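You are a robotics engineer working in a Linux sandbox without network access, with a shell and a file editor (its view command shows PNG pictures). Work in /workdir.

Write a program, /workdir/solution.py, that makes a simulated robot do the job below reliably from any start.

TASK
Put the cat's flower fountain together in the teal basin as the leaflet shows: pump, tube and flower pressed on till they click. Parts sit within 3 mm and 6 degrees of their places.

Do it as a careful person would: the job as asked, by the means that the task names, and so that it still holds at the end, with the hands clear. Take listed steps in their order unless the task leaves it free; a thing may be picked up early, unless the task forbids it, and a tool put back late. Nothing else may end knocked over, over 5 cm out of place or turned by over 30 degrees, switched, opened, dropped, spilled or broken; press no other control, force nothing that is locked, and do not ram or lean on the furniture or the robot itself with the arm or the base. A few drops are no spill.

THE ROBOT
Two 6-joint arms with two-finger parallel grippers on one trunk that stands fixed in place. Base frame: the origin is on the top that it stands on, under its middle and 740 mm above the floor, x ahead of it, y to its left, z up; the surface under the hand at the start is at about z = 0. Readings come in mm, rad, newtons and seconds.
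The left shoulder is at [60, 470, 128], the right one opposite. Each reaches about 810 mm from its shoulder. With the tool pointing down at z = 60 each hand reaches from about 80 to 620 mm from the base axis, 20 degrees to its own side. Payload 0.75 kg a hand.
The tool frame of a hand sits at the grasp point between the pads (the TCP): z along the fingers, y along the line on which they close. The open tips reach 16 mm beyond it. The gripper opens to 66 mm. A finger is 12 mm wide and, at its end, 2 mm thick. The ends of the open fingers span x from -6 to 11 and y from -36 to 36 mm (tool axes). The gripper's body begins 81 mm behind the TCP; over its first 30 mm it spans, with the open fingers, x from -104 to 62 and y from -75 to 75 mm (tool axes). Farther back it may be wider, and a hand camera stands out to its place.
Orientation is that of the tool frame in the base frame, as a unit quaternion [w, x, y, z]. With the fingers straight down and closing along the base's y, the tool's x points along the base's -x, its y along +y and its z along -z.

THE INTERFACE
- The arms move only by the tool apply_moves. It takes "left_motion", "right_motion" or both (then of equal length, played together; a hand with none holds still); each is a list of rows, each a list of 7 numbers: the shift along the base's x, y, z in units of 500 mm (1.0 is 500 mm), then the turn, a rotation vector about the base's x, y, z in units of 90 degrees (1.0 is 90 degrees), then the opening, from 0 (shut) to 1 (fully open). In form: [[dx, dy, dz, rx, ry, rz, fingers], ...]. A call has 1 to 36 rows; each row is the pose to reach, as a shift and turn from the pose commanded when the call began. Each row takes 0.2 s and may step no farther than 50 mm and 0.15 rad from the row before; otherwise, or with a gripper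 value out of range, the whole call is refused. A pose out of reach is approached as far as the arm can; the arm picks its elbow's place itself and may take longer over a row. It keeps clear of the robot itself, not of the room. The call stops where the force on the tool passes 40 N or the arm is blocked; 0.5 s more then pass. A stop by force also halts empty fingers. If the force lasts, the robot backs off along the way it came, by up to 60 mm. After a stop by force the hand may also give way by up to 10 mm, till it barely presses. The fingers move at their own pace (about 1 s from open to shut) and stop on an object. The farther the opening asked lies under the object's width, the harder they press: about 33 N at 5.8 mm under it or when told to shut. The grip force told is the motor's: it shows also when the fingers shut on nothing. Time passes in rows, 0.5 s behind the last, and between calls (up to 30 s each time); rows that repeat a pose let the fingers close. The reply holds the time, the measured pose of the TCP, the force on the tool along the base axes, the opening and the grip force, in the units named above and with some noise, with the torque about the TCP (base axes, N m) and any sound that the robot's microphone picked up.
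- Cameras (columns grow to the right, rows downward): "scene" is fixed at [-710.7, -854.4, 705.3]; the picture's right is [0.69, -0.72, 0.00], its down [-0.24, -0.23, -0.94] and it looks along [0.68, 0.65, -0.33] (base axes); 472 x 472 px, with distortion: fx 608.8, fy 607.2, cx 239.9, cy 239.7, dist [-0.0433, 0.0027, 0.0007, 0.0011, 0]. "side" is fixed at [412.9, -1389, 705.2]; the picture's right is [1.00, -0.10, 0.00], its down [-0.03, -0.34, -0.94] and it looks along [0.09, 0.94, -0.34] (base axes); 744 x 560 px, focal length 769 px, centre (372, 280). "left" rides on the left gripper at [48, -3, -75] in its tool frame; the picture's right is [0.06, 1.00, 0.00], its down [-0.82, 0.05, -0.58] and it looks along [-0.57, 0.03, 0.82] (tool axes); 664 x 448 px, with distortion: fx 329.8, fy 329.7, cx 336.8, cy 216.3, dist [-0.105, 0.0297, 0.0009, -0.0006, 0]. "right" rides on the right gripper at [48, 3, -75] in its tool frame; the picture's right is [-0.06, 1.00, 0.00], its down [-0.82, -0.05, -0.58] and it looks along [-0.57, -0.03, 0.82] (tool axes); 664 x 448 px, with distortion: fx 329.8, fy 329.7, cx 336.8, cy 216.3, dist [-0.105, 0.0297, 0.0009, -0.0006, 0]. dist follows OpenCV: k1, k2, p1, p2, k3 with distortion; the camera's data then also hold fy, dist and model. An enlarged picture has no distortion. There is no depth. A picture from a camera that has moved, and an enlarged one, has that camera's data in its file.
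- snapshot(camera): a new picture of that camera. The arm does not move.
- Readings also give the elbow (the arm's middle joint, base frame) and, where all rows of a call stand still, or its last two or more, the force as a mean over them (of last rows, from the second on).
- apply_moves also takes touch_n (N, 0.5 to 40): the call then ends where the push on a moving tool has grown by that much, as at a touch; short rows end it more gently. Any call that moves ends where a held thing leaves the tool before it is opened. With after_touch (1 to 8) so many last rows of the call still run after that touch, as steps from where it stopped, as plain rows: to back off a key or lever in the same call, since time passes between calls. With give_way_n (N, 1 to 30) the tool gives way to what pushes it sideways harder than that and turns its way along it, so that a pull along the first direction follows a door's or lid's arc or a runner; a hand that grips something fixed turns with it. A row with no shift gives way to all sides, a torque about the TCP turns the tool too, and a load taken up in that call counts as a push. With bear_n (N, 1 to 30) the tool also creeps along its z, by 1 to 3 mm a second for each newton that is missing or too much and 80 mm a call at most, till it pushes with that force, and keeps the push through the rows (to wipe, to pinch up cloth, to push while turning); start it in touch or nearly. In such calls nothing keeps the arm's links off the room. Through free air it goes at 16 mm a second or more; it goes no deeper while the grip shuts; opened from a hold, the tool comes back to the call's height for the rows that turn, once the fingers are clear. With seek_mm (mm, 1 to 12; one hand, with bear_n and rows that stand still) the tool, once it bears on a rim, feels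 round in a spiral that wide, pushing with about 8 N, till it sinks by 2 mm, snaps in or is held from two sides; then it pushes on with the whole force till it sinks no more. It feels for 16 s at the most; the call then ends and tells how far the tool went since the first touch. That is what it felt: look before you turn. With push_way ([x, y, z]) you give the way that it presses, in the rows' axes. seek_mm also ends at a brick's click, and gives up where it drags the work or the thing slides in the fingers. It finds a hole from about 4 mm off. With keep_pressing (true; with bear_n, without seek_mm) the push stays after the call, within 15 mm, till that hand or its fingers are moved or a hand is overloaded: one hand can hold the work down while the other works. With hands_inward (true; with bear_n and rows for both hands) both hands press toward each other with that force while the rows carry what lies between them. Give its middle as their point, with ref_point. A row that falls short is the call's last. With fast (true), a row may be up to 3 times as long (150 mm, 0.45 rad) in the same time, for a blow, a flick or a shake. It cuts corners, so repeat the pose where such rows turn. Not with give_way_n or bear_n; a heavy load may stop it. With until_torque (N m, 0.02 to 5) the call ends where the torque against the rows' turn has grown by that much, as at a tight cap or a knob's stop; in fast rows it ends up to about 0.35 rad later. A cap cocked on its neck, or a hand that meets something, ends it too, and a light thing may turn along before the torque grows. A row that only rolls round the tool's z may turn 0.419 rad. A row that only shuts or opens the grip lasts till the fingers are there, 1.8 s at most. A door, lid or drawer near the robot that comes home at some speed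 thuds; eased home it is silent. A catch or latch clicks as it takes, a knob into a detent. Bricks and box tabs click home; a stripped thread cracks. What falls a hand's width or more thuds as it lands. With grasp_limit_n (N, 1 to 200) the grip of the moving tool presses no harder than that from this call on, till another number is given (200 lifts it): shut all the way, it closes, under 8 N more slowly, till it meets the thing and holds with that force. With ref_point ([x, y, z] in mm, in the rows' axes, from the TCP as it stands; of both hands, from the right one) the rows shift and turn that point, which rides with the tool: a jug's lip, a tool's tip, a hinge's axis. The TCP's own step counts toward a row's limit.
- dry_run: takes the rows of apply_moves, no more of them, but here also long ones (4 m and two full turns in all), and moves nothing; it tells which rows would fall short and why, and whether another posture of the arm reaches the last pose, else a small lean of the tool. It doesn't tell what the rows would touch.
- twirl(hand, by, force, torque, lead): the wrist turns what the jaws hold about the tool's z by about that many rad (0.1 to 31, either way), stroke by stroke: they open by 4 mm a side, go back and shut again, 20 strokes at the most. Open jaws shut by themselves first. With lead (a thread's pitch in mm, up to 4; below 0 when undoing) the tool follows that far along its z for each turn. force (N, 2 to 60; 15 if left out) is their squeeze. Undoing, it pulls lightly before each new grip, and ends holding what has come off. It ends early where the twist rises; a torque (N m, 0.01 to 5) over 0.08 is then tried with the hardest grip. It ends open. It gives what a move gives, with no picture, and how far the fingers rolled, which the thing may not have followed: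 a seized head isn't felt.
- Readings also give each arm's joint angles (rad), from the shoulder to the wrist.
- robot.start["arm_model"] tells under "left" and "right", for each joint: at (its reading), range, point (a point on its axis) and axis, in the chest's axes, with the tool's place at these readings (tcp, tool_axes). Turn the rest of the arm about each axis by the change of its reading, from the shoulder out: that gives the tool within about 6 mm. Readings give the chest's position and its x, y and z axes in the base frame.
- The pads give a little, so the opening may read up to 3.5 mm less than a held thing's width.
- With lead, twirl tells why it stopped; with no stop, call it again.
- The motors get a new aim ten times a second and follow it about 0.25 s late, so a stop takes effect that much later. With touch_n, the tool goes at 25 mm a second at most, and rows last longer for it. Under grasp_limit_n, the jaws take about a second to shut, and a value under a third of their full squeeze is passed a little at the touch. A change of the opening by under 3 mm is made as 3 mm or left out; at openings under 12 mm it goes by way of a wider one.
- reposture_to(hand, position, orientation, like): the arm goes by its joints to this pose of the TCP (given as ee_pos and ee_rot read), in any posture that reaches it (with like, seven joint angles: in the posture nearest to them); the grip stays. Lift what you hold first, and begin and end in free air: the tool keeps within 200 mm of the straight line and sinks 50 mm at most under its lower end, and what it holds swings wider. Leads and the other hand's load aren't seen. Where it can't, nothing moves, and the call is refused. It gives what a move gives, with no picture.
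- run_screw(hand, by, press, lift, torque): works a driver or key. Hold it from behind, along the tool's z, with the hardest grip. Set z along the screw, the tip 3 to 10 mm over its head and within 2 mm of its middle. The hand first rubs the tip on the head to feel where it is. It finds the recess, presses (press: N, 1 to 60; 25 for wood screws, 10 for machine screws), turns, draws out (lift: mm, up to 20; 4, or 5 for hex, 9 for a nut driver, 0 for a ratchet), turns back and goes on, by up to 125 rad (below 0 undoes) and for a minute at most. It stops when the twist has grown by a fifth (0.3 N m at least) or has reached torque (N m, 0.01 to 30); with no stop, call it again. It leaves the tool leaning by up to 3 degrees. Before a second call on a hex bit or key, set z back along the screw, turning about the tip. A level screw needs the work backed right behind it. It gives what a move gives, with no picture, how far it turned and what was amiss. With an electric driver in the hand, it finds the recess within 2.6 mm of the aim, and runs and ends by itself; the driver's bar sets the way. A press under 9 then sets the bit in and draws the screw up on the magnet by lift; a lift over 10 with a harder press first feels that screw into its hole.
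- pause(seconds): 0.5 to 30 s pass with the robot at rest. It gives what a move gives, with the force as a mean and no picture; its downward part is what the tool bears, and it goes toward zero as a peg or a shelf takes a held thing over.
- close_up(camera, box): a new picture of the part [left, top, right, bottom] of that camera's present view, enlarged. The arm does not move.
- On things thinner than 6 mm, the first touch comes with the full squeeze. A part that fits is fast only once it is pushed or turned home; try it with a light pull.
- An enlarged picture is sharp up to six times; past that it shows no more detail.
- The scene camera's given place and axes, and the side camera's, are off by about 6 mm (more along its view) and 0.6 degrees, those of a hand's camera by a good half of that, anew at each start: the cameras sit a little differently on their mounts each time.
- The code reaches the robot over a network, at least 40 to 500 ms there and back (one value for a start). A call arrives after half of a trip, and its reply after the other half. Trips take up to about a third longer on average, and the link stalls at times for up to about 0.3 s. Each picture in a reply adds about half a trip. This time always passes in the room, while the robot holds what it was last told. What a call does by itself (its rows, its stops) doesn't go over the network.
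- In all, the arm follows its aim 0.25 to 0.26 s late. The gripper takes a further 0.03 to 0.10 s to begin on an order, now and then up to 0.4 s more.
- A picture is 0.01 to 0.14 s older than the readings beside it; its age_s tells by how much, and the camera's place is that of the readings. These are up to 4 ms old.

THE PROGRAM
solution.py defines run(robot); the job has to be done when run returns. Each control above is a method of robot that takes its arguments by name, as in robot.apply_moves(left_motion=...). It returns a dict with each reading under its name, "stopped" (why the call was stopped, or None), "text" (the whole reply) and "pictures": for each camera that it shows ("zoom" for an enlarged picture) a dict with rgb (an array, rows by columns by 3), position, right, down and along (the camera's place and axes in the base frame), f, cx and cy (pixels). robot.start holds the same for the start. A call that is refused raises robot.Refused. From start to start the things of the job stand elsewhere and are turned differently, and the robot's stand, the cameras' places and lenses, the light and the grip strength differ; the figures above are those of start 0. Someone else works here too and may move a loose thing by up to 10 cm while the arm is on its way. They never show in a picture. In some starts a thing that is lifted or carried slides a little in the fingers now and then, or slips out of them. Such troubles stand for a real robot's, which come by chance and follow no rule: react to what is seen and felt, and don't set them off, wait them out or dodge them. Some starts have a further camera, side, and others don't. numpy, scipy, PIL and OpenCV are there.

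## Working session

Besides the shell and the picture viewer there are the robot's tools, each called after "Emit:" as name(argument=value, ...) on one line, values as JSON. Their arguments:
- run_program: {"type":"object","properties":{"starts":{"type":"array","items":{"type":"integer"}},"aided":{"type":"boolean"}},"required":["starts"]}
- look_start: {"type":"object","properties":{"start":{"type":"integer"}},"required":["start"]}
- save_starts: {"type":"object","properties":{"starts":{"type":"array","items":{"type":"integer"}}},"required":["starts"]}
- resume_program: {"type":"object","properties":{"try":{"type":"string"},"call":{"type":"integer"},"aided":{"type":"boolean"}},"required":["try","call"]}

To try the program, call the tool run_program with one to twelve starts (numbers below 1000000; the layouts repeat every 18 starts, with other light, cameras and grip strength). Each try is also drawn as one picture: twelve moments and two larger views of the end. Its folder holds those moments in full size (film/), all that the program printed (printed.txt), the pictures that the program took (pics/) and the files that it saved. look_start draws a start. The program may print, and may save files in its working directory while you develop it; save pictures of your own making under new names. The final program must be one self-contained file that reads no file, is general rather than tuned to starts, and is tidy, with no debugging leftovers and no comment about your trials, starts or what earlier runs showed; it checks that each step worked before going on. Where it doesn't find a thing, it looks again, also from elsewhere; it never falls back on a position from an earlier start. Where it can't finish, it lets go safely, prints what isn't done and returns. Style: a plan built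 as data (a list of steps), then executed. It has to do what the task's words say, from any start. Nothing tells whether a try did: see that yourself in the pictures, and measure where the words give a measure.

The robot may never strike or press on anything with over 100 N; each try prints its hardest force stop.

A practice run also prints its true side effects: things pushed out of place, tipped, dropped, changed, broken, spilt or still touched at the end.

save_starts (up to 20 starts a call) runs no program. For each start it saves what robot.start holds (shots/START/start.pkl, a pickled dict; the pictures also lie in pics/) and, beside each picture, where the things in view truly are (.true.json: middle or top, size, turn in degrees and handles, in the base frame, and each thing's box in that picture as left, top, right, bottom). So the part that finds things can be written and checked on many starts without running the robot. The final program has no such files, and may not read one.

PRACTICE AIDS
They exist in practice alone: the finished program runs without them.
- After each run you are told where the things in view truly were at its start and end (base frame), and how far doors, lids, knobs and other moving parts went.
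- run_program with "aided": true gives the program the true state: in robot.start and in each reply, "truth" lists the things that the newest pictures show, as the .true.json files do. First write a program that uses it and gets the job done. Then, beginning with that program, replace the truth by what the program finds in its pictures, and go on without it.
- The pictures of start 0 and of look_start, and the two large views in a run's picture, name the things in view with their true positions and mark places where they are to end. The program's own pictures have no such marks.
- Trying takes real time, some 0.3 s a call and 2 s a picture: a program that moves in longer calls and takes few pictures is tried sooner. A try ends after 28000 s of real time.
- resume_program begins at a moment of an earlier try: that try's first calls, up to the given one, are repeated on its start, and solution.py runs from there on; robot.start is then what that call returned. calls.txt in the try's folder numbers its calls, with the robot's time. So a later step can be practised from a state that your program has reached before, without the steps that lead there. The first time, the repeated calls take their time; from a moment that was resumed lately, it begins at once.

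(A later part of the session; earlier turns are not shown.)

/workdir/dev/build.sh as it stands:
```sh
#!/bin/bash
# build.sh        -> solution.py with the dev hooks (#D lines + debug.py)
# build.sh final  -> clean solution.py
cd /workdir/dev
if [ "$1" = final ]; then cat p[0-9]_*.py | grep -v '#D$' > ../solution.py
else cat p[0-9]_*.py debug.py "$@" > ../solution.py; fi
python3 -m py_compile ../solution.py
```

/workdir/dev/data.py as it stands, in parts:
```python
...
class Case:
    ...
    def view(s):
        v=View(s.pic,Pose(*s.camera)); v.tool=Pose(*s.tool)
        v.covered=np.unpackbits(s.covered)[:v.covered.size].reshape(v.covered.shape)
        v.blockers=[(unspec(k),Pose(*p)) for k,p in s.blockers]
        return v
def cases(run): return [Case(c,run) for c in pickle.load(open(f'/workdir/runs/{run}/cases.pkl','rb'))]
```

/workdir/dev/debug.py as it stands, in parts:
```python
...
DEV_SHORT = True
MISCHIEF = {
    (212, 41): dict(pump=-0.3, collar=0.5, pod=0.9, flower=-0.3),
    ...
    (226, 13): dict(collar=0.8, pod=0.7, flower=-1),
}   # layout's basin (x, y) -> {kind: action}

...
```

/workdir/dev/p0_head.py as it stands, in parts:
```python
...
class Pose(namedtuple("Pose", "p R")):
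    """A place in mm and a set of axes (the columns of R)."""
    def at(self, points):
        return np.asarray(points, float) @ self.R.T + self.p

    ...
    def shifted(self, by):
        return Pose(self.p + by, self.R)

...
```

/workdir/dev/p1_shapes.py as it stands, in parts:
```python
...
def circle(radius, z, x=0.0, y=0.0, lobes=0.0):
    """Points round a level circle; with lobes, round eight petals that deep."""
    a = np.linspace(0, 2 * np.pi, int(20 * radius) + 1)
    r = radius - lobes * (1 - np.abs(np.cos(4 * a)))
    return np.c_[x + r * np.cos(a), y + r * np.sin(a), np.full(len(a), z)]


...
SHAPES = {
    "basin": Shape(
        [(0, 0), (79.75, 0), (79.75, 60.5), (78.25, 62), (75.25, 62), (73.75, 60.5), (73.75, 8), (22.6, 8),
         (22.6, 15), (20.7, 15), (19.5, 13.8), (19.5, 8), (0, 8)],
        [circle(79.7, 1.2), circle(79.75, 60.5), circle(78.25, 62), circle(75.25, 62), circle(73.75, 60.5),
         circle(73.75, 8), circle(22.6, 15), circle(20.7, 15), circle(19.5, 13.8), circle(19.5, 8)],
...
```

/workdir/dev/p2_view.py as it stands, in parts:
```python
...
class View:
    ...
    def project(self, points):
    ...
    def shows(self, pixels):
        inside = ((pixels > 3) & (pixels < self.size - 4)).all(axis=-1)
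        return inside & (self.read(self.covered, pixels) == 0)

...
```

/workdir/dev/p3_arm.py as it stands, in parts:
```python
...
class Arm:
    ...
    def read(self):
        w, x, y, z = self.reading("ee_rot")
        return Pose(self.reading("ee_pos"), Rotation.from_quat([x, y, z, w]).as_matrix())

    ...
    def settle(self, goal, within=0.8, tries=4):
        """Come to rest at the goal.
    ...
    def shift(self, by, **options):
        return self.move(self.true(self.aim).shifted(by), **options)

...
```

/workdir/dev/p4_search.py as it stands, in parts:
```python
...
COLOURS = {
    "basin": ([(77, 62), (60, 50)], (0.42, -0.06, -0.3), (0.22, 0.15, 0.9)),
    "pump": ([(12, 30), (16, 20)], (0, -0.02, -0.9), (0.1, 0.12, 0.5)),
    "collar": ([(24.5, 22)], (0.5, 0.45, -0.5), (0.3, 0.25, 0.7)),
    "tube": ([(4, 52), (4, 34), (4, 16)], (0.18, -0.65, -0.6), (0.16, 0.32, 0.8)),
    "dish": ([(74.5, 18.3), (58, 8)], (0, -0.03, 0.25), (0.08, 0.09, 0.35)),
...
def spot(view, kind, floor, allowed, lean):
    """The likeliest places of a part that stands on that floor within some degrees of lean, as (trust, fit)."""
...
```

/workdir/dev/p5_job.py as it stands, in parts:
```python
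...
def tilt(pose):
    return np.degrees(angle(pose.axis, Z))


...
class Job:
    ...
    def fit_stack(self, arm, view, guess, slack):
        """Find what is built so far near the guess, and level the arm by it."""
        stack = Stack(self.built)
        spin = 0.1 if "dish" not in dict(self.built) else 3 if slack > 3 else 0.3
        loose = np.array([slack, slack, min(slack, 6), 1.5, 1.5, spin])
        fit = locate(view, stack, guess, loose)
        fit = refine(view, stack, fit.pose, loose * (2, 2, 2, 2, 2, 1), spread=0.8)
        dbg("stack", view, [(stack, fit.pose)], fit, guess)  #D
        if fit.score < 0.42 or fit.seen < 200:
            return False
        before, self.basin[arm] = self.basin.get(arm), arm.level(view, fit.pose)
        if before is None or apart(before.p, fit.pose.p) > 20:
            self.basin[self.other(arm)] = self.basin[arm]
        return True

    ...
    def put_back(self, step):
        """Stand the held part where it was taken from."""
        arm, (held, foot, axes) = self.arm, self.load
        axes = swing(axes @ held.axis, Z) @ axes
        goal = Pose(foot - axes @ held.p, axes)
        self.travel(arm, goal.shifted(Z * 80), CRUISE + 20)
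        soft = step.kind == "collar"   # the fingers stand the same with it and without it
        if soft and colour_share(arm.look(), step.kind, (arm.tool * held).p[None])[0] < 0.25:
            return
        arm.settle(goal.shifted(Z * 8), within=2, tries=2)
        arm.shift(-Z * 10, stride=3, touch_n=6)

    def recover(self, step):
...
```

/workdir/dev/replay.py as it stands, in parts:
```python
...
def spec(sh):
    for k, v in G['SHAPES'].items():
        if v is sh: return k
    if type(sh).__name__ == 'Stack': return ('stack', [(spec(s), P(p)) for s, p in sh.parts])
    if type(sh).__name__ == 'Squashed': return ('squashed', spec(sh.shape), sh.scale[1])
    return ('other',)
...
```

View /tmp/m.png

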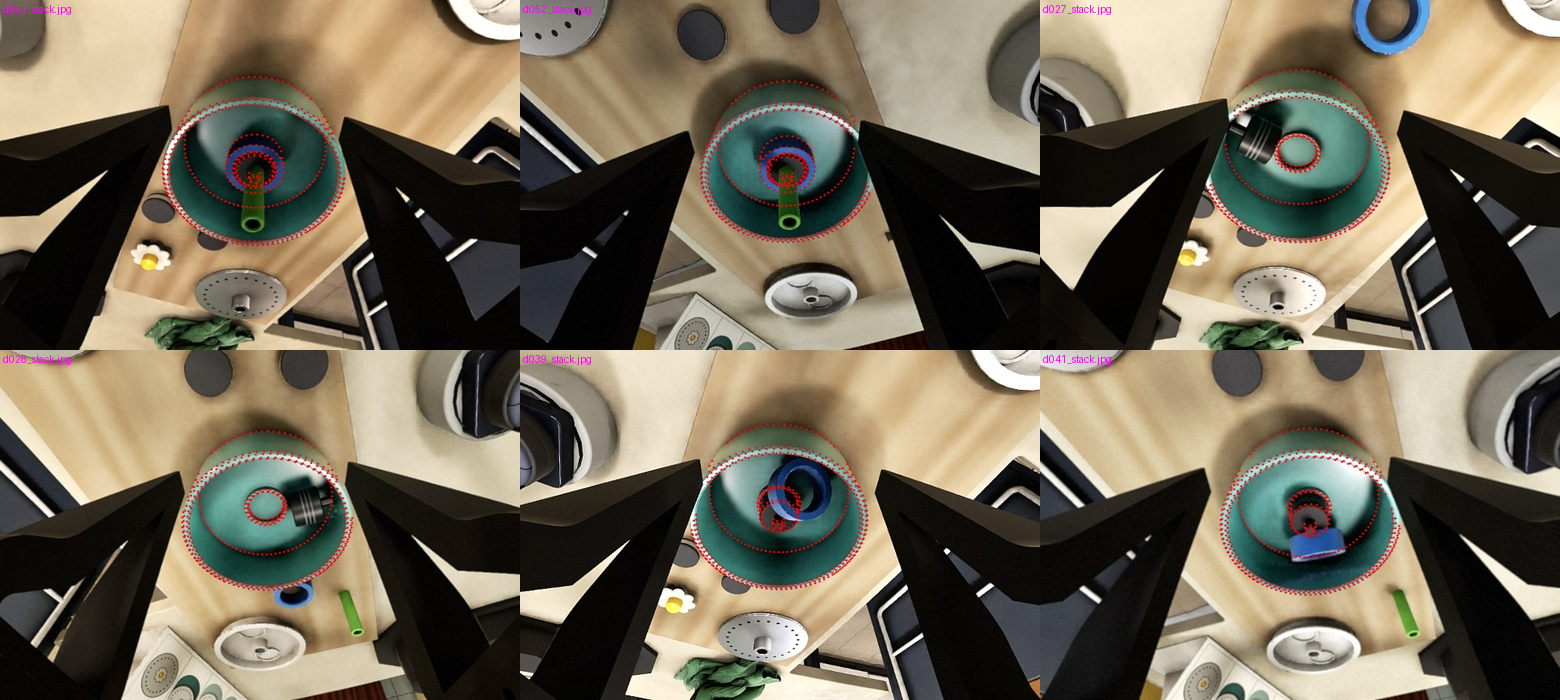

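```bash
cd /workdir/dev; for r in 019_start111 018_start106 018_start109 018_start112 018_start115 018_start113; do (timeout 500 python3 replay.py $r > /dev/null 2>&1 &) ; [ $r = 018_start106 -o $r = 018_start112 ] && sleep 170; done; sleep 200; ls ../runs/*/cases.pkl
```

```text
../runs/015_start0/cases.pkl
../runs/015_start1/cases.pkl
../runs/015_start2/cases.pkl
../runs/015_start4/cases.pkl
../runs/018_start106/cases.pkl
../runs/018_start109/cases.pkl
../runs/018_start112/cases.pkl
../runs/018_start113/cases.pkl
../runs/018_start115/cases.pkl
../runs/019_start111/cases.pkl
```

```bash
cd /workdir/dev; cat > d1.py <<'E'
from data import *
def feat(view,feet,rings):
    red, green, blue = cv2.GaussianBlur(view.tone, (0, 0), 1.0).transpose(2, 0, 1) / 100
    light = (red + green + blue) / 3
    seen = np.dstack([green - red, blue - green, light - np.median(light[view.covered == 0])])
    out=[]
    for r,z in rings:
        px=view.project(feet+circle(r,z)[::7]); sh=view.shows(px)
        out.append(np.median(view.read(seen,px)[sh],axis=0) if sh.any() else np.full(3,np.nan))
    return np.array(out)
for run in ['018_start106','018_start109','018_start112','018_start113','018_start115','019_start111']:
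    C=cases(run)
    for c in C:
        if c.tag=='spot tube' and c.score>0.6:
            prev=[d for d in C if d.call<c.call and d.tag=='stack'][-1]
            print(run,'board',feat(prev.view(),c.pose.p,COLOURS['tube'][0]).ravel()); break
    st=[c for c in C if c.tag=='stack' and c.spec[1][-1][0]=='tube']
    if run.startswith('019'): st=[c for c in C if c.tag=='stack'and c.n in(51,52)]
    for c in st[:2]:
        print(run,'basin',feat(c.view(),c.pose.at((0,0,38)),COLOURS['tube'][0]).ravel())
E
python3 d1.py
```

```text
018_start106 board [ 0.38 -0.59 -0.91  0.34 -0.68 -0.63  0.29 -0.66 -0.63]
018_start106 basin [ 0.46 -0.58 -0.93  0.6  -0.56 -0.99  0.61 -0.54 -0.96]
018_start106 basin [ 0.58 -0.77 -0.67  0.59 -0.75 -0.74  0.6  -0.73 -0.84]
018_start109 board [ 0.32 -0.63 -0.35  0.31 -0.76 -0.44  0.27 -0.75 -0.56]
018_start109 basin [ 0.45 -0.63 -1.    0.55 -0.6  -1.    0.58 -0.57 -0.99]
018_start109 basin [ 0.49 -0.82 -0.72  0.52 -0.81 -0.88  0.56 -0.79 -0.97]
018_start112 board [ 0.25 -0.38 -1.56  0.25 -0.47 -1.43  0.3  -0.54 -1.01]
018_start112 basin [ 0.4  -0.61 -0.99  0.51 -0.64 -1.    0.53 -0.56 -1.06]
018_start112 basin [ 0.47 -0.85 -0.51  0.48 -0.84 -0.45  0.49 -0.85 -0.51]
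018_start113 board [ 0.32 -0.7  -0.88  0.26 -0.88 -0.92  0.24 -0.84 -0.99]
018_start113 basin [ 0.44 -0.73 -0.88  0.54 -0.71 -0.93  0.57 -0.66 -0.99]
018_start113 basin [ 0.46 -0.89 -0.44  0.49 -0.9  -0.5   0.5  -0.88 -0.57]
018_start115 board [ 0.34 -0.65 -0.83  0.27 -0.83 -0.89  0.24 -0.8  -0.9 ]
018_start115 basin [ 0.41 -0.63 -0.89  0.55 -0.63 -0.9   0.57 -0.59 -0.92]
018_start115 basin [ 0.48 -0.85 -0.51  0.5  -0.85 -0.57  0.53 -0.83 -0.65]
019_start111 board [ 0.32 -0.71 -0.46  0.26 -0.83 -0.43  0.22 -0.8  -0.44]
019_start111 basin [ 0.46 -0.89 -1.14  0.49 -0.86 -1.16  0.52 -0.82 -1.2 ]
019_start111 basin [ 0.57 -0.76 -0.96  0.58 -0.75 -0.87  0.58 -0.75 -0.83]
```

```bash
cd /workdir/dev && python3 - <<'E'
import re
def sub(path, a, b, n=1):
    s=open(path).read()
    assert s.count(a)==n, (path, a, s.count(a))
    open(path,'w').write(s.replace(a,b))
sub('p4_search.py','(0.18, -0.65, -0.6), (0.16, 0.32, 0.8))','(0.35, -0.68, -0.7), (0.28, 0.33, 0.85))')
P='p5_job.py'
sub(P,'fit.seen < 200:','fit.seen < 320:')
sub(P,'''        arm.settle(goal.shifted(Z * 8), within=2, tries=2)
        arm.shift(-Z * 10, stride=3, touch_n=6)
''','''        arm.settle(goal.shifted(Z * 28), within=2, tries=2)
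        arm.shift(-Z * 30, stride=4, touch_n=10)
''')
s=open('debug.py').read()
a=s.index('MISCHIEF = {'); b=s.index('}   # layout')
s=s[:a]+'MISCHIEF = {'+s[b:]
open('debug.py','w').write(s)
E
./build.sh && tail -32 debug.py | head -8; cat > d2.py <<'E'
from data import *
import sys
for run in ['018_start106','018_start109','018_start112','018_start113','018_start115']:
    C=cases(run)
    for c in [c for c in C if c.tag=='stack'][:3]:
        v=c.view(); v.blockers=[]
        r=spot(v,'tube',c.pose.p[2],lambda f: np.linalg.norm((f-c.pose.p)[:,:2],axis=1)>85,1.5)
        print(run,c.n,[('%.2f'%t,f.pose.p.round()) for t,f in r])
for c in [c for c in cases('019_start111') if c.n in(51,52)]:
    v=c.view(); v.blockers=[(SHAPES[k],c.pose*Pose(*p)) for k,p in c.spec[1]]; m=c.pose.at((0,0,38))
    r=spot(v,'tube',m[2],lambda f: np.linalg.norm((f-m)[:,:2],axis=1)<12,5)
    print(c.n,[('%.2f'%t,(f.pose.p-m).round(1),tilt(f.pose)) for t,f in r])
E
python3 d2.py
```

```text
DEV_SHORT = True
MISCHIEF = {}   # layout's basin (x, y) -> {kind: action}


def mischief(job, step, goal):
    """Dev only: rehearse a trouble on the way to the basin."""
    T = _G["robot"].start.get("truth") or []
018_start106 1 []
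018_start106 4 []
018_start106 9 [('0.70', array([176., 245.,   4.])), ('0.69', array([175., 244.,   1.]))]
018_start109 1 []
018_start109 2 []
018_start109 9 [('0.58', array([158., 201.,   4.])), ('0.58', array([157., 200.,  -0.])), ('0.57', array([158., 202.,   8.]))]
018_start112 1 []
018_start112 3 [('0.69', array([233., 221.,  -2.])), ('0.52', array([232., 218.,  -4.])), ('0.69', array([233., 221.,  -1.]))]
018_start112 10 [('0.73', array([235., 222.,   0.])), ('0.73', array([235., 221.,  -1.])), ('0.73', array([235., 221.,  -2.]))]
018_start113 1 []
018_start113 4 [('0.67', array([230., 220.,   1.])), ('0.68', array([230., 220.,   0.]))]
018_start113 10 [('0.75', array([233., 219.,  -1.])), ('0.75', array([233., 219.,  -2.])), ('0.75', array([234., 218.,  -3.]))]
018_start115 1 []
018_start115 5 [('0.64', array([238., 222.,   6.])), ('0.42', array([238., 221.,   6.]))]
018_start115 11 [('0.73', array([239., 222.,   2.])), ('0.73', array([239., 222.,   1.]))]
51 [('0.72', array([-0.2,  1.1,  2.8]), np.float64(0.5618175785754753)), ('0.72', array([-0.5,  1.5,  3.5]), np.float64(0.40362339051876356))]
52 [('0.72', array([-0.8, -1.5,  3.4]), np.float64(0.16193529878699947)), ('0.72', array([-0.9, -1.7,  3.7]), np.float64(0.134792897652254))]
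```

Emit:
run_program(starts=[108,116,117,118,119,120,121,122,123,124,125,126], aided=true)

```text
start 108: the program ran to its end; ended at 491 s after 310 calls; force stops 0; side effects: none; picture: runs/020_start108/film.png
truly, at the start (base frame, mm): fountain basin middle [254.0, -19.0, 39.0], turned -94.0 degrees; foam collar middle [272.0, 125.0, 19.0], turned -94.0 degrees; filter dish middle [374.0, 245.0, 18.0], turned -94.0 degrees; charcoal pod middle [171.0, -135.0, 15.0], turned -94.0 degrees; charcoal pod middle [248.0, -161.0, 15.0], turned -94.0 degrees; drinking disc middle [334.0, -298.0, 21.0], turned -94.0 degrees; fountain pump middle [189.0, 108.0, 30.0], turned -94.0 degrees; riser tube middle [206.0, 180.0, 42.0], turned -94.0 degrees; flower spout middle [176.0, -226.0, 24.0], turned -94.0 degrees; flower fountain board middle [296.0, -22.0, 12.0], turned -94.0 degrees; green t-shirt middle [361.0, -502.0, 32.0], its own corners (two of the hem, then the upper outer ends) [[365.0, -581.0, 1.0], [357.0, -509.0, 1.0], [459.0, -453.0, 1.0], [284.0, -557.0, 1.0]], the middle of its top edge [383.0, -418.0, 5.0], 20% lying open; flower fountain leaflet middle [658.0, 369.0, 133.0], turned -90.0 degrees
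truly, at the end (base frame, mm): fountain basin middle [254.0, -19.0, 39.0], turned -94.0 degrees; foam collar middle [254.0, -19.0, 34.0], turned -79.0 degrees; filter dish middle [254.0, -20.0, 64.0], turned -98.0 degrees; charcoal pod middle [248.0, -64.0, 64.0], turned -97.0 degrees; charcoal pod middle [259.0, 23.0, 64.0], turned -97.0 degrees; drinking disc middle [253.0, -20.0, 86.0], turned -97.0 degrees; fountain pump middle [254.0, -19.0, 38.0], turned -109.0 degrees; riser tube middle [254.0, -19.0, 80.0], turned -91.0 degrees; flower spout middle [254.0, -19.0, 119.0], turned -94.0 degrees; green t-shirt middle [361.0, -502.0, 32.0], its own corners (two of the hem, then the upper outer ends) [[365.0, -581.0, 1.0], [357.0, -509.0, 1.0], [459.0, -453.0, 1.0], [284.0, -557.0, 1.0]], the middle of its top edge [383.0, -418.0, 5.0], 20% lying open; flower fountain leaflet middle [658.0, 369.0, 133.0], turned -90.0 degrees; flower fountain board middle [296.0, -22.0, 12.0], turned -94.0 degrees
At the pump: the pump is no longer where it was
The fountain is put together.

start 116: the program ran to its end; ended at 510 s after 273 calls; force stops 0; side effects: none; picture: runs/020_start116/film.png
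truly, at the start (base frame, mm): fountain basin middle [265.0, -25.0, 39.0], turned -90.0 degrees; foam collar middle [272.0, 120.0, 19.0], turned -90.0 degrees; filter dish middle [366.0, 247.0, 18.0], turned -90.0 degrees; charcoal pod middle [190.0, -147.0, 15.0], turned -90.0 degrees; charcoal pod middle [268.0, -167.0, 15.0], turned -90.0 degrees; drinking disc middle [364.0, -297.0, 21.0], turned -90.0 degrees; fountain pump middle [191.0, 97.0, 30.0], turned -90.0 degrees; riser tube middle [202.0, 170.0, 42.0], turned -90.0 degrees; flower spout middle [201.0, -237.0, 24.0], turned -90.0 degrees; flower fountain board middle [307.0, -25.0, 12.0], turned -90.0 degrees; green t-shirt middle [361.0, -502.0, 32.0], its own corners (two of the hem, then the upper outer ends) [[365.0, -581.0, 1.0], [357.0, -509.0, 1.0], [459.0, -453.0, 1.0], [284.0, -557.0, 1.0]], the middle of its top edge [383.0, -418.0, 5.0], 20% lying open; flower fountain leaflet middle [666.0, 364.0, 133.0], turned -91.0 degrees
truly, at the end (base frame, mm): fountain basin middle [265.0, -25.0, 39.0], turned -90.0 degrees; foam collar middle [265.0, -25.0, 34.0], turned -89.0 degrees; filter dish middle [265.0, -26.0, 64.0], turned -92.0 degrees; charcoal pod middle [266.0, 17.0, 64.0], turned -97.0 degrees; charcoal pod middle [263.0, -69.0, 64.0], turned -99.0 degrees; drinking disc middle [264.0, -26.0, 86.0], turned -90.0 degrees; fountain pump middle [265.0, -25.0, 38.0], turned -91.0 degrees; riser tube middle [265.0, -25.0, 80.0], turned -80.0 degrees; flower spout middle [265.0, -25.0, 119.0], turned -83.0 degrees; green t-shirt middle [361.0, -502.0, 32.0], its own corners (two of the hem, then the upper outer ends) [[365.0, -581.0, 1.0], [357.0, -509.0, 1.0], [459.0, -453.0,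 1.0], [284.0, -557.0, 1.0]], the middle of its top edge [383.0, -418.0, 5.0], 20% lying open; flower fountain leaflet middle [666.0, 364.0, 133.0], turned -91.0 degrees; flower fountain board middle [307.0, -25.0, 12.0], turned -90.0 degrees
The fountain is put together.

start 117: the program ran to its end; ended at 455 s after 309 calls; force stops 0; side effects: none; picture: runs/020_start117/film.png
truly, at the start (base frame, mm): fountain basin middle [270.0, 15.0, 39.0], turned -89.0 degrees; foam collar middle [273.0, 160.0, 19.0], turned -89.0 degrees; filter dish middle [363.0, 289.0, 18.0], turned -89.0 degrees; charcoal pod middle [199.0, -109.0, 15.0], turned -89.0 degrees; charcoal pod middle [277.0, -127.0, 15.0], turned -89.0 degrees; drinking disc middle [376.0, -255.0, 21.0], turned -89.0 degrees; fountain pump middle [193.0, 135.0, 30.0], turned -89.0 degrees; riser tube middle [202.0, 208.0, 42.0], turned -89.0 degrees; flower spout middle [212.0, -199.0, 24.0], turned -89.0 degrees; flower fountain board middle [312.0, 16.0, 12.0], turned -89.0 degrees; filter base middle [366.0, 70.0, -141.0], turned -90.0 degrees; resin cartridge middle [422.0, -205.0, -142.0], turned -90.0 degrees; water purifier board middle [310.0, 70.0, -168.0], turned -90.0 degrees; flower fountain leaflet middle [663.0, 366.0, 133.0], turned -88.0 degrees
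truly, at the end (base frame, mm): fountain basin middle [270.0, 14.0, 39.0], turned -89.0 degrees; foam collar middle [270.0, 15.0, 34.0], turned -74.0 degrees; filter dish middle [270.0, 13.0, 64.0], turned -88.0 degrees; charcoal pod middle [272.0, -28.0, 64.0], turned -88.0 degrees; charcoal pod middle [268.0, 57.0, 64.0], turned -88.0 degrees; drinking disc middle [270.0, 14.0, 86.0], turned -89.0 degrees; fountain pump middle [270.0, 14.0, 38.0], turned -88.0 degrees; riser tube middle [270.0, 14.0, 80.0], turned -84.0 degrees; flower spout middle [270.0, 14.0, 119.0], turned -87.0 degrees; green t-shirt middle [361.0, -502.0, 32.0], its own corners (two of the hem, then the upper outer ends) [[365.0, -581.0, 1.0], [357.0, -509.0, 1.0], [459.0, -453.0, 1.0], [284.0, -557.0, 1.0]], the middle of its top edge [383.0, -418.0, 5.0], 20% lying open; flower fountain leaflet middle [663.0, 366.0, 133.0], turned -88.0 degrees; resin cartridge middle [422.0, -205.0, -142.0], turned -90.0 degrees; flower fountain board middle [312.0, 15.0, 12.0], turned -89.0 degrees
truly, parts that move: brown carton back bottom flap turns from 90 (shut) to 0 (open) degrees: 0 at the start, 0 to 0 on the way, 0 at the end; brown carton front bottom flap turns from 90 (shut) to 0 (open) degrees: 0 at the start, 0 to 0 on the way, 0 at the end; brown carton left bottom flap turns from 90 (shut) to 0 (open) degrees: 0 at the start, 0 to 0 on the way, 0 at the end
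The fountain is put together.

start 118: the program ran to its end; ended at 563 s after 318 calls; force stops 0; side effects: none; picture: runs/020_start118/film.png
truly, at the start (base frame, mm): fountain basin middle [251.0, 9.0, 39.0], turned -84.0 degrees; foam collar middle [244.0, 154.0, 19.0], turned -84.0 degrees; filter dish middle [325.0, 289.0, 18.0], turned -84.0 degrees; charcoal pod middle [190.0, -120.0, 15.0], turned -84.0 degrees; charcoal pod middle [269.0, -132.0, 15.0], turned -84.0 degrees; drinking disc middle [377.0, -252.0, 21.0], turned -84.0 degrees; fountain pump middle [166.0, 123.0, 30.0], turned -84.0 degrees; riser tube middle [170.0, 197.0, 42.0], turned -84.0 degrees; flower spout middle [209.0, -208.0, 24.0], turned -84.0 degrees; flower fountain board middle [293.0, 13.0, 12.0], turned -84.0 degrees; resin cartridge middle [422.0, -205.0, -142.0], turned -90.0 degrees; flower fountain leaflet middle [630.0, 361.0, 133.0], turned -85.0 degrees; filter base middle [366.0, 70.0, -141.0], turned -90.0 degrees; green t-shirt middle [361.0, -502.0, 32.0], its own corners (two of the hem, then the upper outer ends) [[365.0, -581.0, 1.0], [357.0, -509.0, 1.0], [459.0, -453.0, 1.0], [284.0, -557.0, 1.0]], the middle of its top edge [383.0, -418.0, 5.0], 20% lying open; water purifier board middle [310.0, 70.0, -168.0], turned -90.0 degrees
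truly, at the end (base frame, mm): fountain basin middle [251.0, 9.0, 39.0], turned -84.0 degrees; foam collar middle [251.0, 9.0, 34.0], turned -84.0 degrees; filter dish middle [250.0, 9.0, 64.0], turned -89.0 degrees; charcoal pod middle [250.0, 52.0, 64.0], turned -82.0 degrees; charcoal pod middle [251.0, -35.0, 64.0], turned -88.0 degrees; drinking disc middle [251.0, 9.0, 86.0], turned -83.0 degrees; fountain pump middle [251.0, 9.0, 38.0], turned -85.0 degrees; riser tube middle [251.0, 9.0, 80.0], turned -81.0 degrees; flower spout middle [251.0, 9.0, 119.0], turned -83.0 degrees; green t-shirt middle [361.0, -502.0, 32.0], its own corners (two of the hem, then the upper outer ends) [[365.0, -581.0, 1.0], [357.0, -509.0, 1.0], [459.0, -453.0, 1.0], [284.0, -557.0, 1.0]], the middle of its top edge [383.0, -418.0, 5.0], 20% lying open; flower fountain leaflet middle [630.0, 361.0, 133.0], turned -85.0 degrees; resin cartridge middle [422.0, -205.0, -142.0], turned -90.0 degrees; flower fountain board middle [293.0, 13.0, 12.0], turned -84.0 degrees
truly, parts that move: brown carton back bottom flap turns from 90 (shut) to 0 (open) degrees: 0 at the start, 0 to 0 on the way, 0 at the end; brown carton left bottom flap turns from 90 (shut) to 0 (open) degrees: 0 at the start, 0 to 0 on the way, 0 at the end; brown carton front bottom flap turns from 90 (shut) to 0 (open) degrees: 0 at the start, 0 to 0 on the way, 0 at the end
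The fountain is put together.

start 119: the program ran to its end; ended at 526 s after 336 calls; force stops 0; side effects: none; picture: runs/020_start119/film.png
truly, at the start (base frame, mm): fountain basin middle [265.0, 22.0, 39.0], turned -86.0 degrees; foam collar middle [263.0, 167.0, 19.0], turned -86.0 degrees; filter dish middle [347.0, 299.0, 18.0], turned -86.0 degrees; charcoal pod middle [199.0, -105.0, 15.0], turned -86.0 degrees; charcoal pod middle [278.0, -120.0, 15.0], turned -86.0 degrees; drinking disc middle [382.0, -244.0, 21.0], turned -86.0 degrees; fountain pump middle [183.0, 139.0, 30.0], turned -86.0 degrees; riser tube middle [190.0, 212.0, 42.0], turned -86.0 degrees; flower spout middle [215.0, -194.0, 24.0], turned -86.0 degrees; flower fountain board middle [307.0, 24.0, 12.0], turned -86.0 degrees; flower fountain leaflet middle [662.0, 357.0, 133.0], turned -89.0 degrees
truly, at the end (base frame, mm): fountain basin middle [264.0, 22.0, 39.0], turned -86.0 degrees; foam collar middle [264.0, 22.0, 34.0], turned -84.0 degrees; filter dish middle [264.0, 21.0, 64.0], turned -88.0 degrees; charcoal pod middle [266.0, -23.0, 64.0], turned -88.0 degrees; charcoal pod middle [262.0, 64.0, 64.0], turned -86.0 degrees; drinking disc middle [264.0, 21.0, 86.0], turned -86.0 degrees; fountain pump middle [264.0, 22.0, 38.0], turned -85.0 degrees; riser tube middle [264.0, 22.0, 80.0], turned -85.0 degrees; flower spout middle [264.0, 22.0, 119.0], turned -84.0 degrees; green t-shirt middle [361.0, -502.0, 32.0], its own corners (two of the hem, then the upper outer ends) [[365.0, -581.0, 1.0], [357.0, -509.0, 1.0], [459.0, -453.0, 1.0], [284.0, -557.0, 1.0]], the middle of its top edge [383.0, -418.0, 5.0], 20% lying open;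 flower fountain leaflet middle [662.0, 357.0, 133.0], turned -89.0 degrees; flower fountain board middle [307.0, 24.0, 12.0], turned -86.0 degrees
truly, parts that move: fold-out airer turns from 0 (shut) to 90 (open) degrees: 0 at the start, 0 to 0 on the way, 0 at the end
At the pod: the pod is no longer where it was
The fountain is put together.

start 120: the program ran to its end; ended at 459 s after 309 calls; force stops 0; side effects: none; picture: runs/020_start120/film.png
truly, at the start (base frame, mm): fountain basin middle [271.0, -13.0, 39.0], turned -88.0 degrees; foam collar middle [273.0, 132.0, 19.0], turned -88.0 degrees; filter dish middle [361.0, 263.0, 18.0], turned -88.0 degrees; charcoal pod middle [201.0, -137.0, 15.0], turned -88.0 degrees; charcoal pod middle [280.0, -155.0, 15.0], turned -88.0 degrees; drinking disc middle [381.0, -281.0, 21.0], turned -88.0 degrees; fountain pump middle [193.0, 107.0, 30.0], turned -88.0 degrees; riser tube middle [201.0, 180.0, 42.0], turned -88.0 degrees; flower spout middle [216.0, -227.0, 24.0], turned -88.0 degrees; flower fountain board middle [313.0, -11.0, 12.0], turned -88.0 degrees; water purifier board middle [310.0, 70.0, -168.0], turned -90.0 degrees; green t-shirt middle [361.0, -502.0, 32.0], its own corners (two of the hem, then the upper outer ends) [[365.0, -581.0, 1.0], [357.0, -509.0, 1.0], [459.0, -453.0, 1.0], [284.0, -557.0, 1.0]], the middle of its top edge [383.0, -418.0, 5.0], 20% lying open; flower fountain leaflet middle [659.0, 361.0, 133.0], turned -90.0 degrees
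truly, at the end (base frame, mm): fountain basin middle [271.0, -13.0, 39.0], turned -88.0 degrees; foam collar middle [271.0, -13.0, 34.0], turned -83.0 degrees; filter dish middle [271.0, -14.0, 64.0], turned -88.0 degrees; charcoal pod middle [272.0, -57.0, 64.0], turned -89.0 degrees; charcoal pod middle [269.0, 30.0, 64.0], turned -88.0 degrees; drinking disc middle [271.0, -14.0, 86.0], turned -89.0 degrees; fountain pump middle [271.0, -13.0, 38.0], turned -174.0 degrees; riser tube middle [271.0, -13.0, 80.0], turned -86.0 degrees; flower spout middle [271.0, -13.0, 119.0], turned -86.0 degrees; green t-shirt middle [361.0, -502.0, 32.0], its own corners (two of the hem, then the upper outer ends) [[365.0, -581.0, 1.0], [357.0, -509.0, 1.0], [459.0, -453.0, 1.0], [284.0, -557.0, 1.0]], the middle of its top edge [383.0, -418.0, 5.0], 20% lying open; flower fountain leaflet middle [659.0, 361.0, 133.0], turned -90.0 degrees; flower fountain board middle [313.0, -11.0, 12.0], turned -88.0 degrees
At the pump: the pump is no longer where it was
The fountain is put together.

start 121: the program ran to its end; ended at 556 s after 343 calls; force stops 0; side effects: none; picture: runs/020_start121/film.png
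truly, at the start (base frame, mm): fountain basin middle [260.0, 9.0, 39.0], turned -89.0 degrees; foam collar middle [264.0, 154.0, 19.0], turned -89.0 degrees; filter dish middle [354.0, 283.0, 18.0], turned -89.0 degrees; charcoal pod middle [189.0, -115.0, 15.0], turned -89.0 degrees; charcoal pod middle [268.0, -133.0, 15.0], turned -89.0 degrees; drinking disc middle [367.0, -261.0, 21.0], turned -89.0 degrees; fountain pump middle [184.0, 129.0, 30.0], turned -89.0 degrees; riser tube middle [193.0, 202.0, 42.0], turned -89.0 degrees; flower spout middle [203.0, -205.0, 24.0], turned -89.0 degrees; flower fountain board middle [302.0, 10.0, 12.0], turned -89.0 degrees; flower fountain leaflet middle [654.0, 366.0, 133.0], turned -90.0 degrees; green t-shirt middle [361.0, -502.0, 32.0], its own corners (two of the hem, then the upper outer ends) [[365.0, -581.0, 1.0], [357.0, -509.0, 1.0], [459.0, -453.0, 1.0], [284.0, -557.0, 1.0]], the middle of its top edge [383.0, -418.0, 5.0], 20% lying open
truly, at the end (base frame, mm): fountain basin middle [257.0, 32.0, 39.0], turned -88.0 degrees; filter dish middle [256.0, 33.0, 64.0], turned -82.0 degrees; charcoal pod middle [250.0, 75.0, 64.0], turned -88.0 degrees; charcoal pod middle [261.0, -10.0, 64.0], turned -86.0 degrees; drinking disc middle [256.0, 33.0, 86.0], turned -89.0 degrees; fountain pump middle [257.0, 32.0, 38.0], turned -89.0 degrees; riser tube middle [257.0, 32.0, 80.0], turned -84.0 degrees; flower spout middle [257.0, 32.0, 119.0], turned -90.0 degrees; green t-shirt middle [361.0, -502.0, 32.0], its own corners (two of the hem, then the upper outer ends) [[365.0, -581.0, 1.0], [357.0, -509.0, 1.0], [459.0, -453.0, 1.0], [284.0, -557.0, 1.0]], the middle of its top edge [383.0, -418.0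, 5.0], 20% lying open; flower fountain leaflet middle [654.0, 366.0, 133.0], turned -90.0 degrees; flower fountain board middle [302.0, 10.0, 12.0], turned -89.0 degrees
At the dish: stopped in row 10 (left hand): the held thing left the tool; the commanded pose is now the measured one
The fountain is put together.

start 122: the program ran to its end; ended at 416 s after 279 calls; force stops 0; side effects: none; picture: runs/020_start122/film.png
truly, at the start (base frame, mm): fountain basin middle [248.0, 10.0, 39.0], turned -90.0 degrees; foam collar middle [255.0, 155.0, 19.0], turned -90.0 degrees; filter dish middle [348.0, 282.0, 18.0], turned -90.0 degrees; charcoal pod middle [175.0, -112.0, 15.0], turned -90.0 degrees; charcoal pod middle [253.0, -132.0, 15.0], turned -90.0 degrees; drinking disc middle [349.0, -262.0, 21.0], turned -90.0 degrees; fountain pump middle [174.0, 132.0, 30.0], turned -90.0 degrees; riser tube middle [185.0, 205.0, 42.0], turned -90.0 degrees; flower spout middle [186.0, -202.0, 24.0], turned -90.0 degrees; flower fountain board middle [290.0, 10.0, 12.0], turned -90.0 degrees; filter housing middle [418.0, 342.0, -110.0], turned -90.0 degrees; flower fountain leaflet middle [644.0, 367.0, 133.0], turned -88.0 degrees; resin cartridge middle [422.0, -205.0, -142.0], turned -90.0 degrees; green t-shirt middle [361.0, -502.0, 32.0], its own corners (two of the hem, then the upper outer ends) [[365.0, -581.0, 1.0], [357.0, -509.0, 1.0], [459.0, -453.0, 1.0], [284.0, -557.0, 1.0]], the middle of its top edge [383.0, -418.0, 5.0], 20% lying open; filter base middle [366.0, 70.0, -141.0], turned -90.0 degrees; water purifier board middle [310.0, 70.0, -168.0], turned -90.0 degrees
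truly, at the end (base frame, mm): fountain basin middle [248.0, 10.0, 39.0], turned -90.0 degrees; foam collar middle [248.0, 10.0, 34.0], turned -90.0 degrees; filter dish middle [248.0, 10.0, 64.0], turned -91.0 degrees; charcoal pod middle [248.0, 53.0, 64.0], turned -89.0 degrees; charcoal pod middle [247.0, -33.0, 64.0], turned -123.0 degrees; drinking disc middle [248.0, 9.0, 86.0], turned -91.0 degrees; fountain pump middle [248.0, 10.0, 38.0], turned -90.0 degrees; riser tube middle [248.0, 10.0, 80.0], turned -86.0 degrees; flower spout middle [248.0, 10.0, 119.0], turned -90.0 degrees; green t-shirt middle [361.0, -502.0, 32.0], its own corners (two of the hem, then the upper outer ends) [[365.0, -581.0, 1.0], [357.0, -509.0, 1.0], [459.0, -453.0, 1.0], [284.0, -557.0, 1.0]], the middle of its top edge [383.0, -418.0, 5.0], 20% lying open; filter housing middle [418.0, 342.0, -110.0], turned -90.0 degrees; flower fountain leaflet middle [644.0, 367.0, 133.0], turned -88.0 degrees; resin cartridge middle [422.0, -205.0, -142.0], turned -90.0 degrees; flower fountain board middle [290.0, 10.0, 12.0], turned -90.0 degrees
truly, parts that move: brown carton back bottom flap turns from 90 (shut) to 0 (open) degrees: 0 at the start, 0 to 0 on the way, 0 at the end; brown carton left bottom flap turns from 90 (shut) to 0 (open) degrees: 0 at the start, 0 to 0 on the way, 0 at the end; brown carton front bottom flap turns from 90 (shut) to 0 (open) degrees: 0 at the start, 0 to 0 on the way, 0 at the end
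At the pod: the pod is no longer where it was
At the pod: the pod is no longer where it was
The fountain is put together.

start 123: the program ran to its end; ended at 394 s after 265 calls; force stops 0; side effects: none; picture: runs/020_start123/film.png
truly, at the start (base frame, mm): fountain basin middle [260.0, 14.0, 39.0], turned -91.0 degrees; foam collar middle [270.0, 158.0, 19.0], turned -91.0 degrees; filter dish middle [365.0, 284.0, 18.0], turned -91.0 degrees; charcoal pod middle [184.0, -107.0, 15.0], turned -91.0 degrees; charcoal pod middle [262.0, -128.0, 15.0], turned -91.0 degrees; drinking disc middle [356.0, -260.0, 21.0], turned -91.0 degrees; fountain pump middle [189.0, 137.0, 30.0], turned -91.0 degrees; riser tube middle [201.0, 210.0, 42.0], turned -91.0 degrees; flower spout middle [194.0, -197.0, 24.0], turned -91.0 degrees; flower fountain board middle [302.0, 13.0, 12.0], turned -91.0 degrees; flower fountain leaflet middle [662.0, 356.0, 133.0], turned -92.0 degrees; green t-shirt middle [361.0, -502.0, 32.0], its own corners (two of the hem, then the upper outer ends) [[365.0, -581.0, 1.0], [357.0, -509.0, 1.0], [459.0, -453.0, 1.0], [284.0, -557.0, 1.0]], the middle of its top edge [383.0, -418.0, 5.0], 20% lying open
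truly, at the end (base frame, mm): fountain basin middle [260.0, 14.0, 39.0], turned -91.0 degrees; foam collar middle [260.0, 14.0, 34.0], turned -93.0 degrees; filter dish middle [260.0, 14.0, 64.0], turned -93.0 degrees; charcoal pod middle [259.0, -30.0, 64.0], turned -95.0 degrees; charcoal pod middle [262.0, 57.0, 64.0], turned -99.0 degrees; drinking disc middle [260.0, 14.0, 86.0], turned -91.0 degrees; fountain pump middle [260.0, 14.0, 38.0], turned -94.0 degrees; riser tube middle [260.0, 14.0, 80.0], turned -88.0 degrees; flower spout middle [260.0, 14.0, 119.0], turned -97.0 degrees; green t-shirt middle [361.0, -502.0, 32.0], its own corners (two of the hem, then the upper outer ends) [[365.0, -581.0, 1.0], [357.0, -509.0, 1.0], [459.0, -453.0, 1.0], [284.0, -557.0, 1.0]], the middle of its top edge [383.0, -418.0, 5.0], 20% lying open; flower fountain leaflet middle [662.0, 356.0, 133.0], turned -92.0 degrees; flower fountain board middle [302.0, 13.0, 12.0], turned -91.0 degrees
The fountain is put together.

start 124: the program ran to its end; ended at 546 s after 336 calls; force stops 0; side effects: none; picture: runs/020_start124/film.png
truly, at the start (base frame, mm): fountain basin middle [212.0, 41.0, 39.0], turned -97.0 degrees; foam collar middle [237.0, 184.0, 19.0], turned -97.0 degrees; filter dish middle [345.0, 299.0, 18.0], turned -97.0 degrees; charcoal pod middle [123.0, -71.0, 15.0], turned -97.0 degrees; charcoal pod middle [198.0, -100.0, 15.0], turned -97.0 degrees; drinking disc middle [277.0, -241.0, 21.0], turned -97.0 degrees; fountain pump middle [153.0, 172.0, 30.0], turned -97.0 degrees; riser tube middle [173.0, 243.0, 42.0], turned -97.0 degrees; flower spout middle [123.0, -161.0, 24.0], turned -97.0 degrees; flower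 fountain board middle [254.0, 36.0, 12.0], turned -97.0 degrees; flower fountain leaflet middle [602.0, 409.0, 133.0], turned -94.0 degrees
truly, at the end (base frame, mm): fountain basin middle [212.0, 41.0, 39.0], turned -97.0 degrees; foam collar middle [212.0, 41.0, 34.0], turned -79.0 degrees; filter dish middle [211.0, 41.0, 64.0], turned -104.0 degrees; charcoal pod middle [221.0, 82.0, 64.0], turned -99.0 degrees; charcoal pod middle [202.0, -1.0, 64.0], turned -97.0 degrees; drinking disc middle [211.0, 41.0, 86.0], turned -94.0 degrees; fountain pump middle [212.0, 41.0, 38.0], turned -98.0 degrees; riser tube middle [212.0, 41.0, 80.0], turned -95.0 degrees; flower spout middle [212.0, 41.0, 119.0], turned -96.0 degrees; green t-shirt middle [311.0, -452.0, 32.0], its own corners (two of the hem, then the upper outer ends) [[315.0, -531.0, 1.0], [307.0, -459.0, 1.0], [409.0, -403.0, 1.0], [234.0, -507.0, 1.0]], the middle of its top edge [333.0, -368.0, 5.0], 20% lying open; flower fountain leaflet middle [602.0, 409.0, 133.0], turned -94.0 degrees; flower fountain board middle [253.0, 36.0, 12.0], turned -97.0 degrees
At the pod: the pod does not sit in its place
The fountain is put together.

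start 125: the program ran to its end; ended at 315 s after 198 calls; force stops 0; side effects: none; picture: runs/020_start125/film.png
truly, at the start (base frame, mm): fountain basin middle [231.0, 47.0, 39.0], turned -94.0 degrees; foam collar middle [249.0, 191.0, 19.0], turned -94.0 degrees; filter dish middle [351.0, 311.0, 18.0], turned -94.0 degrees; charcoal pod middle [148.0, -69.0, 15.0], turned -94.0 degrees; charcoal pod middle [224.0, -95.0, 15.0], turned -94.0 degrees; drinking disc middle [310.0, -232.0, 21.0], turned -94.0 degrees; fountain pump middle [166.0, 175.0, 30.0], turned -94.0 degrees; riser tube middle [183.0, 247.0, 42.0], turned -94.0 degrees; flower spout middle [152.0, -159.0, 24.0], turned -94.0 degrees; flower fountain board middle [273.0, 44.0, 12.0], turned -94.0 degrees; flower fountain leaflet middle [583.0, 418.0, 133.0], turned -92.0 degrees
truly, at the end (base frame, mm): fountain basin middle [231.0, 47.0, 39.0], turned -94.0 degrees; foam collar middle [231.0, 47.0, 34.0], turned -92.0 degrees; filter dish middle [351.0, 311.0, 18.0], turned -94.0 degrees; charcoal pod middle [148.0, -69.0, 15.0], turned -94.0 degrees; charcoal pod middle [224.0, -95.0, 15.0], turned -94.0 degrees; drinking disc middle [310.0, -232.0, 21.0], turned -94.0 degrees; fountain pump middle [231.0, 47.0, 38.0], turned -94.0 degrees; riser tube middle [231.0, 47.0, 80.0], turned -88.0 degrees; flower spout middle [152.0, -159.0, 24.0], turned -94.0 degrees; green t-shirt middle [311.0, -452.0, 32.0], its own corners (two of the hem, then the upper outer ends) [[315.0, -531.0, 1.0], [307.0, -459.0, 1.0], [409.0, -403.0, 1.0], [234.0, -507.0, 1.0]], the middle of its top edge [333.0, -368.0, 5.0], 20% lying open; flower fountain leaflet middle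 [583.0, 418.0, 133.0], turned -92.0 degrees; flower fountain board middle [273.0, 44.0, 12.0], turned -94.0 degrees
At the dish: the dish was not found
Not done: dish, pod, pod, disc, flower

start 126: the program ran to its end; ended at 401 s after 273 calls; force stops 0; side effects: none; picture: runs/020_start126/film.png
truly, at the start (base frame, mm): fountain basin middle [254.0, -19.0, 39.0], turned -94.0 degrees; foam collar middle [272.0, 125.0, 19.0], turned -94.0 degrees; filter dish middle [374.0, 245.0, 18.0], turned -94.0 degrees; charcoal pod middle [171.0, -135.0, 15.0], turned -94.0 degrees; charcoal pod middle [248.0, -161.0, 15.0], turned -94.0 degrees; drinking disc middle [334.0, -298.0, 21.0], turned -94.0 degrees; fountain pump middle [189.0, 108.0, 30.0], turned -94.0 degrees; riser tube middle [206.0, 180.0, 42.0], turned -94.0 degrees; flower spout middle [176.0, -226.0, 24.0], turned -94.0 degrees; flower fountain board middle [296.0, -22.0, 12.0], turned -94.0 degrees; resin cartridge middle [422.0, -205.0, -142.0], turned -90.0 degrees; green t-shirt middle [361.0, -502.0, 32.0], its own corners (two of the hem, then the upper outer ends) [[365.0, -581.0, 1.0], [357.0, -509.0, 1.0], [459.0, -453.0, 1.0], [284.0, -557.0, 1.0]], the middle of its top edge [383.0, -418.0, 5.0], 20% lying open; filter base middle [366.0, 70.0, -141.0], turned -90.0 degrees; flower fountain leaflet middle [658.0, 369.0, 133.0], turned -90.0 degrees
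truly, at the end (base frame, mm): fountain basin middle [254.0, -19.0, 39.0], turned -94.0 degrees; foam collar middle [254.0, -19.0, 34.0], turned -95.0 degrees; filter dish middle [254.0, -20.0, 64.0], turned -95.0 degrees; charcoal pod middle [257.0, 23.0, 64.0], turned -95.0 degrees; charcoal pod middle [251.0, -63.0, 64.0], turned -95.0 degrees; drinking disc middle [253.0, -19.0, 86.0], turned -96.0 degrees; fountain pump middle [254.0, -19.0, 38.0], turned -94.0 degrees; riser tube middle [254.0, -19.0, 80.0], turned -90.0 degrees; flower spout middle [254.0, -19.0, 119.0], turned -96.0 degrees; green t-shirt middle [361.0, -502.0, 32.0], its own corners (two of the hem, then the upper outer ends) [[365.0, -581.0, 1.0], [357.0, -509.0, 1.0], [459.0, -453.0, 1.0], [284.0, -557.0, 1.0]], the middle of its top edge [383.0, -418.0, 5.0], 20% lying open; flower fountain leaflet middle [658.0, 369.0, 133.0], turned -90.0 degrees; flower fountain board middle [296.0, -22.0, 12.0], turned -94.0 degrees; resin cartridge middle [422.0, -205.0, -142.0], turned -90.0 degrees
truly, parts that move: brown carton back bottom flap turns from 90 (shut) to 0 (open) degrees: 0 at the start, 0 to 0 on the way, 0 at the end; brown carton front bottom flap turns from 90 (shut) to 0 (open) degrees: 0 at the start, 0 to 0 on the way, 0 at the end; brown carton left bottom flap turns from 90 (shut) to 0 (open) degrees: 0 at the start, 0 to 0 on the way, 0 at the end
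The fountain is put together.
```

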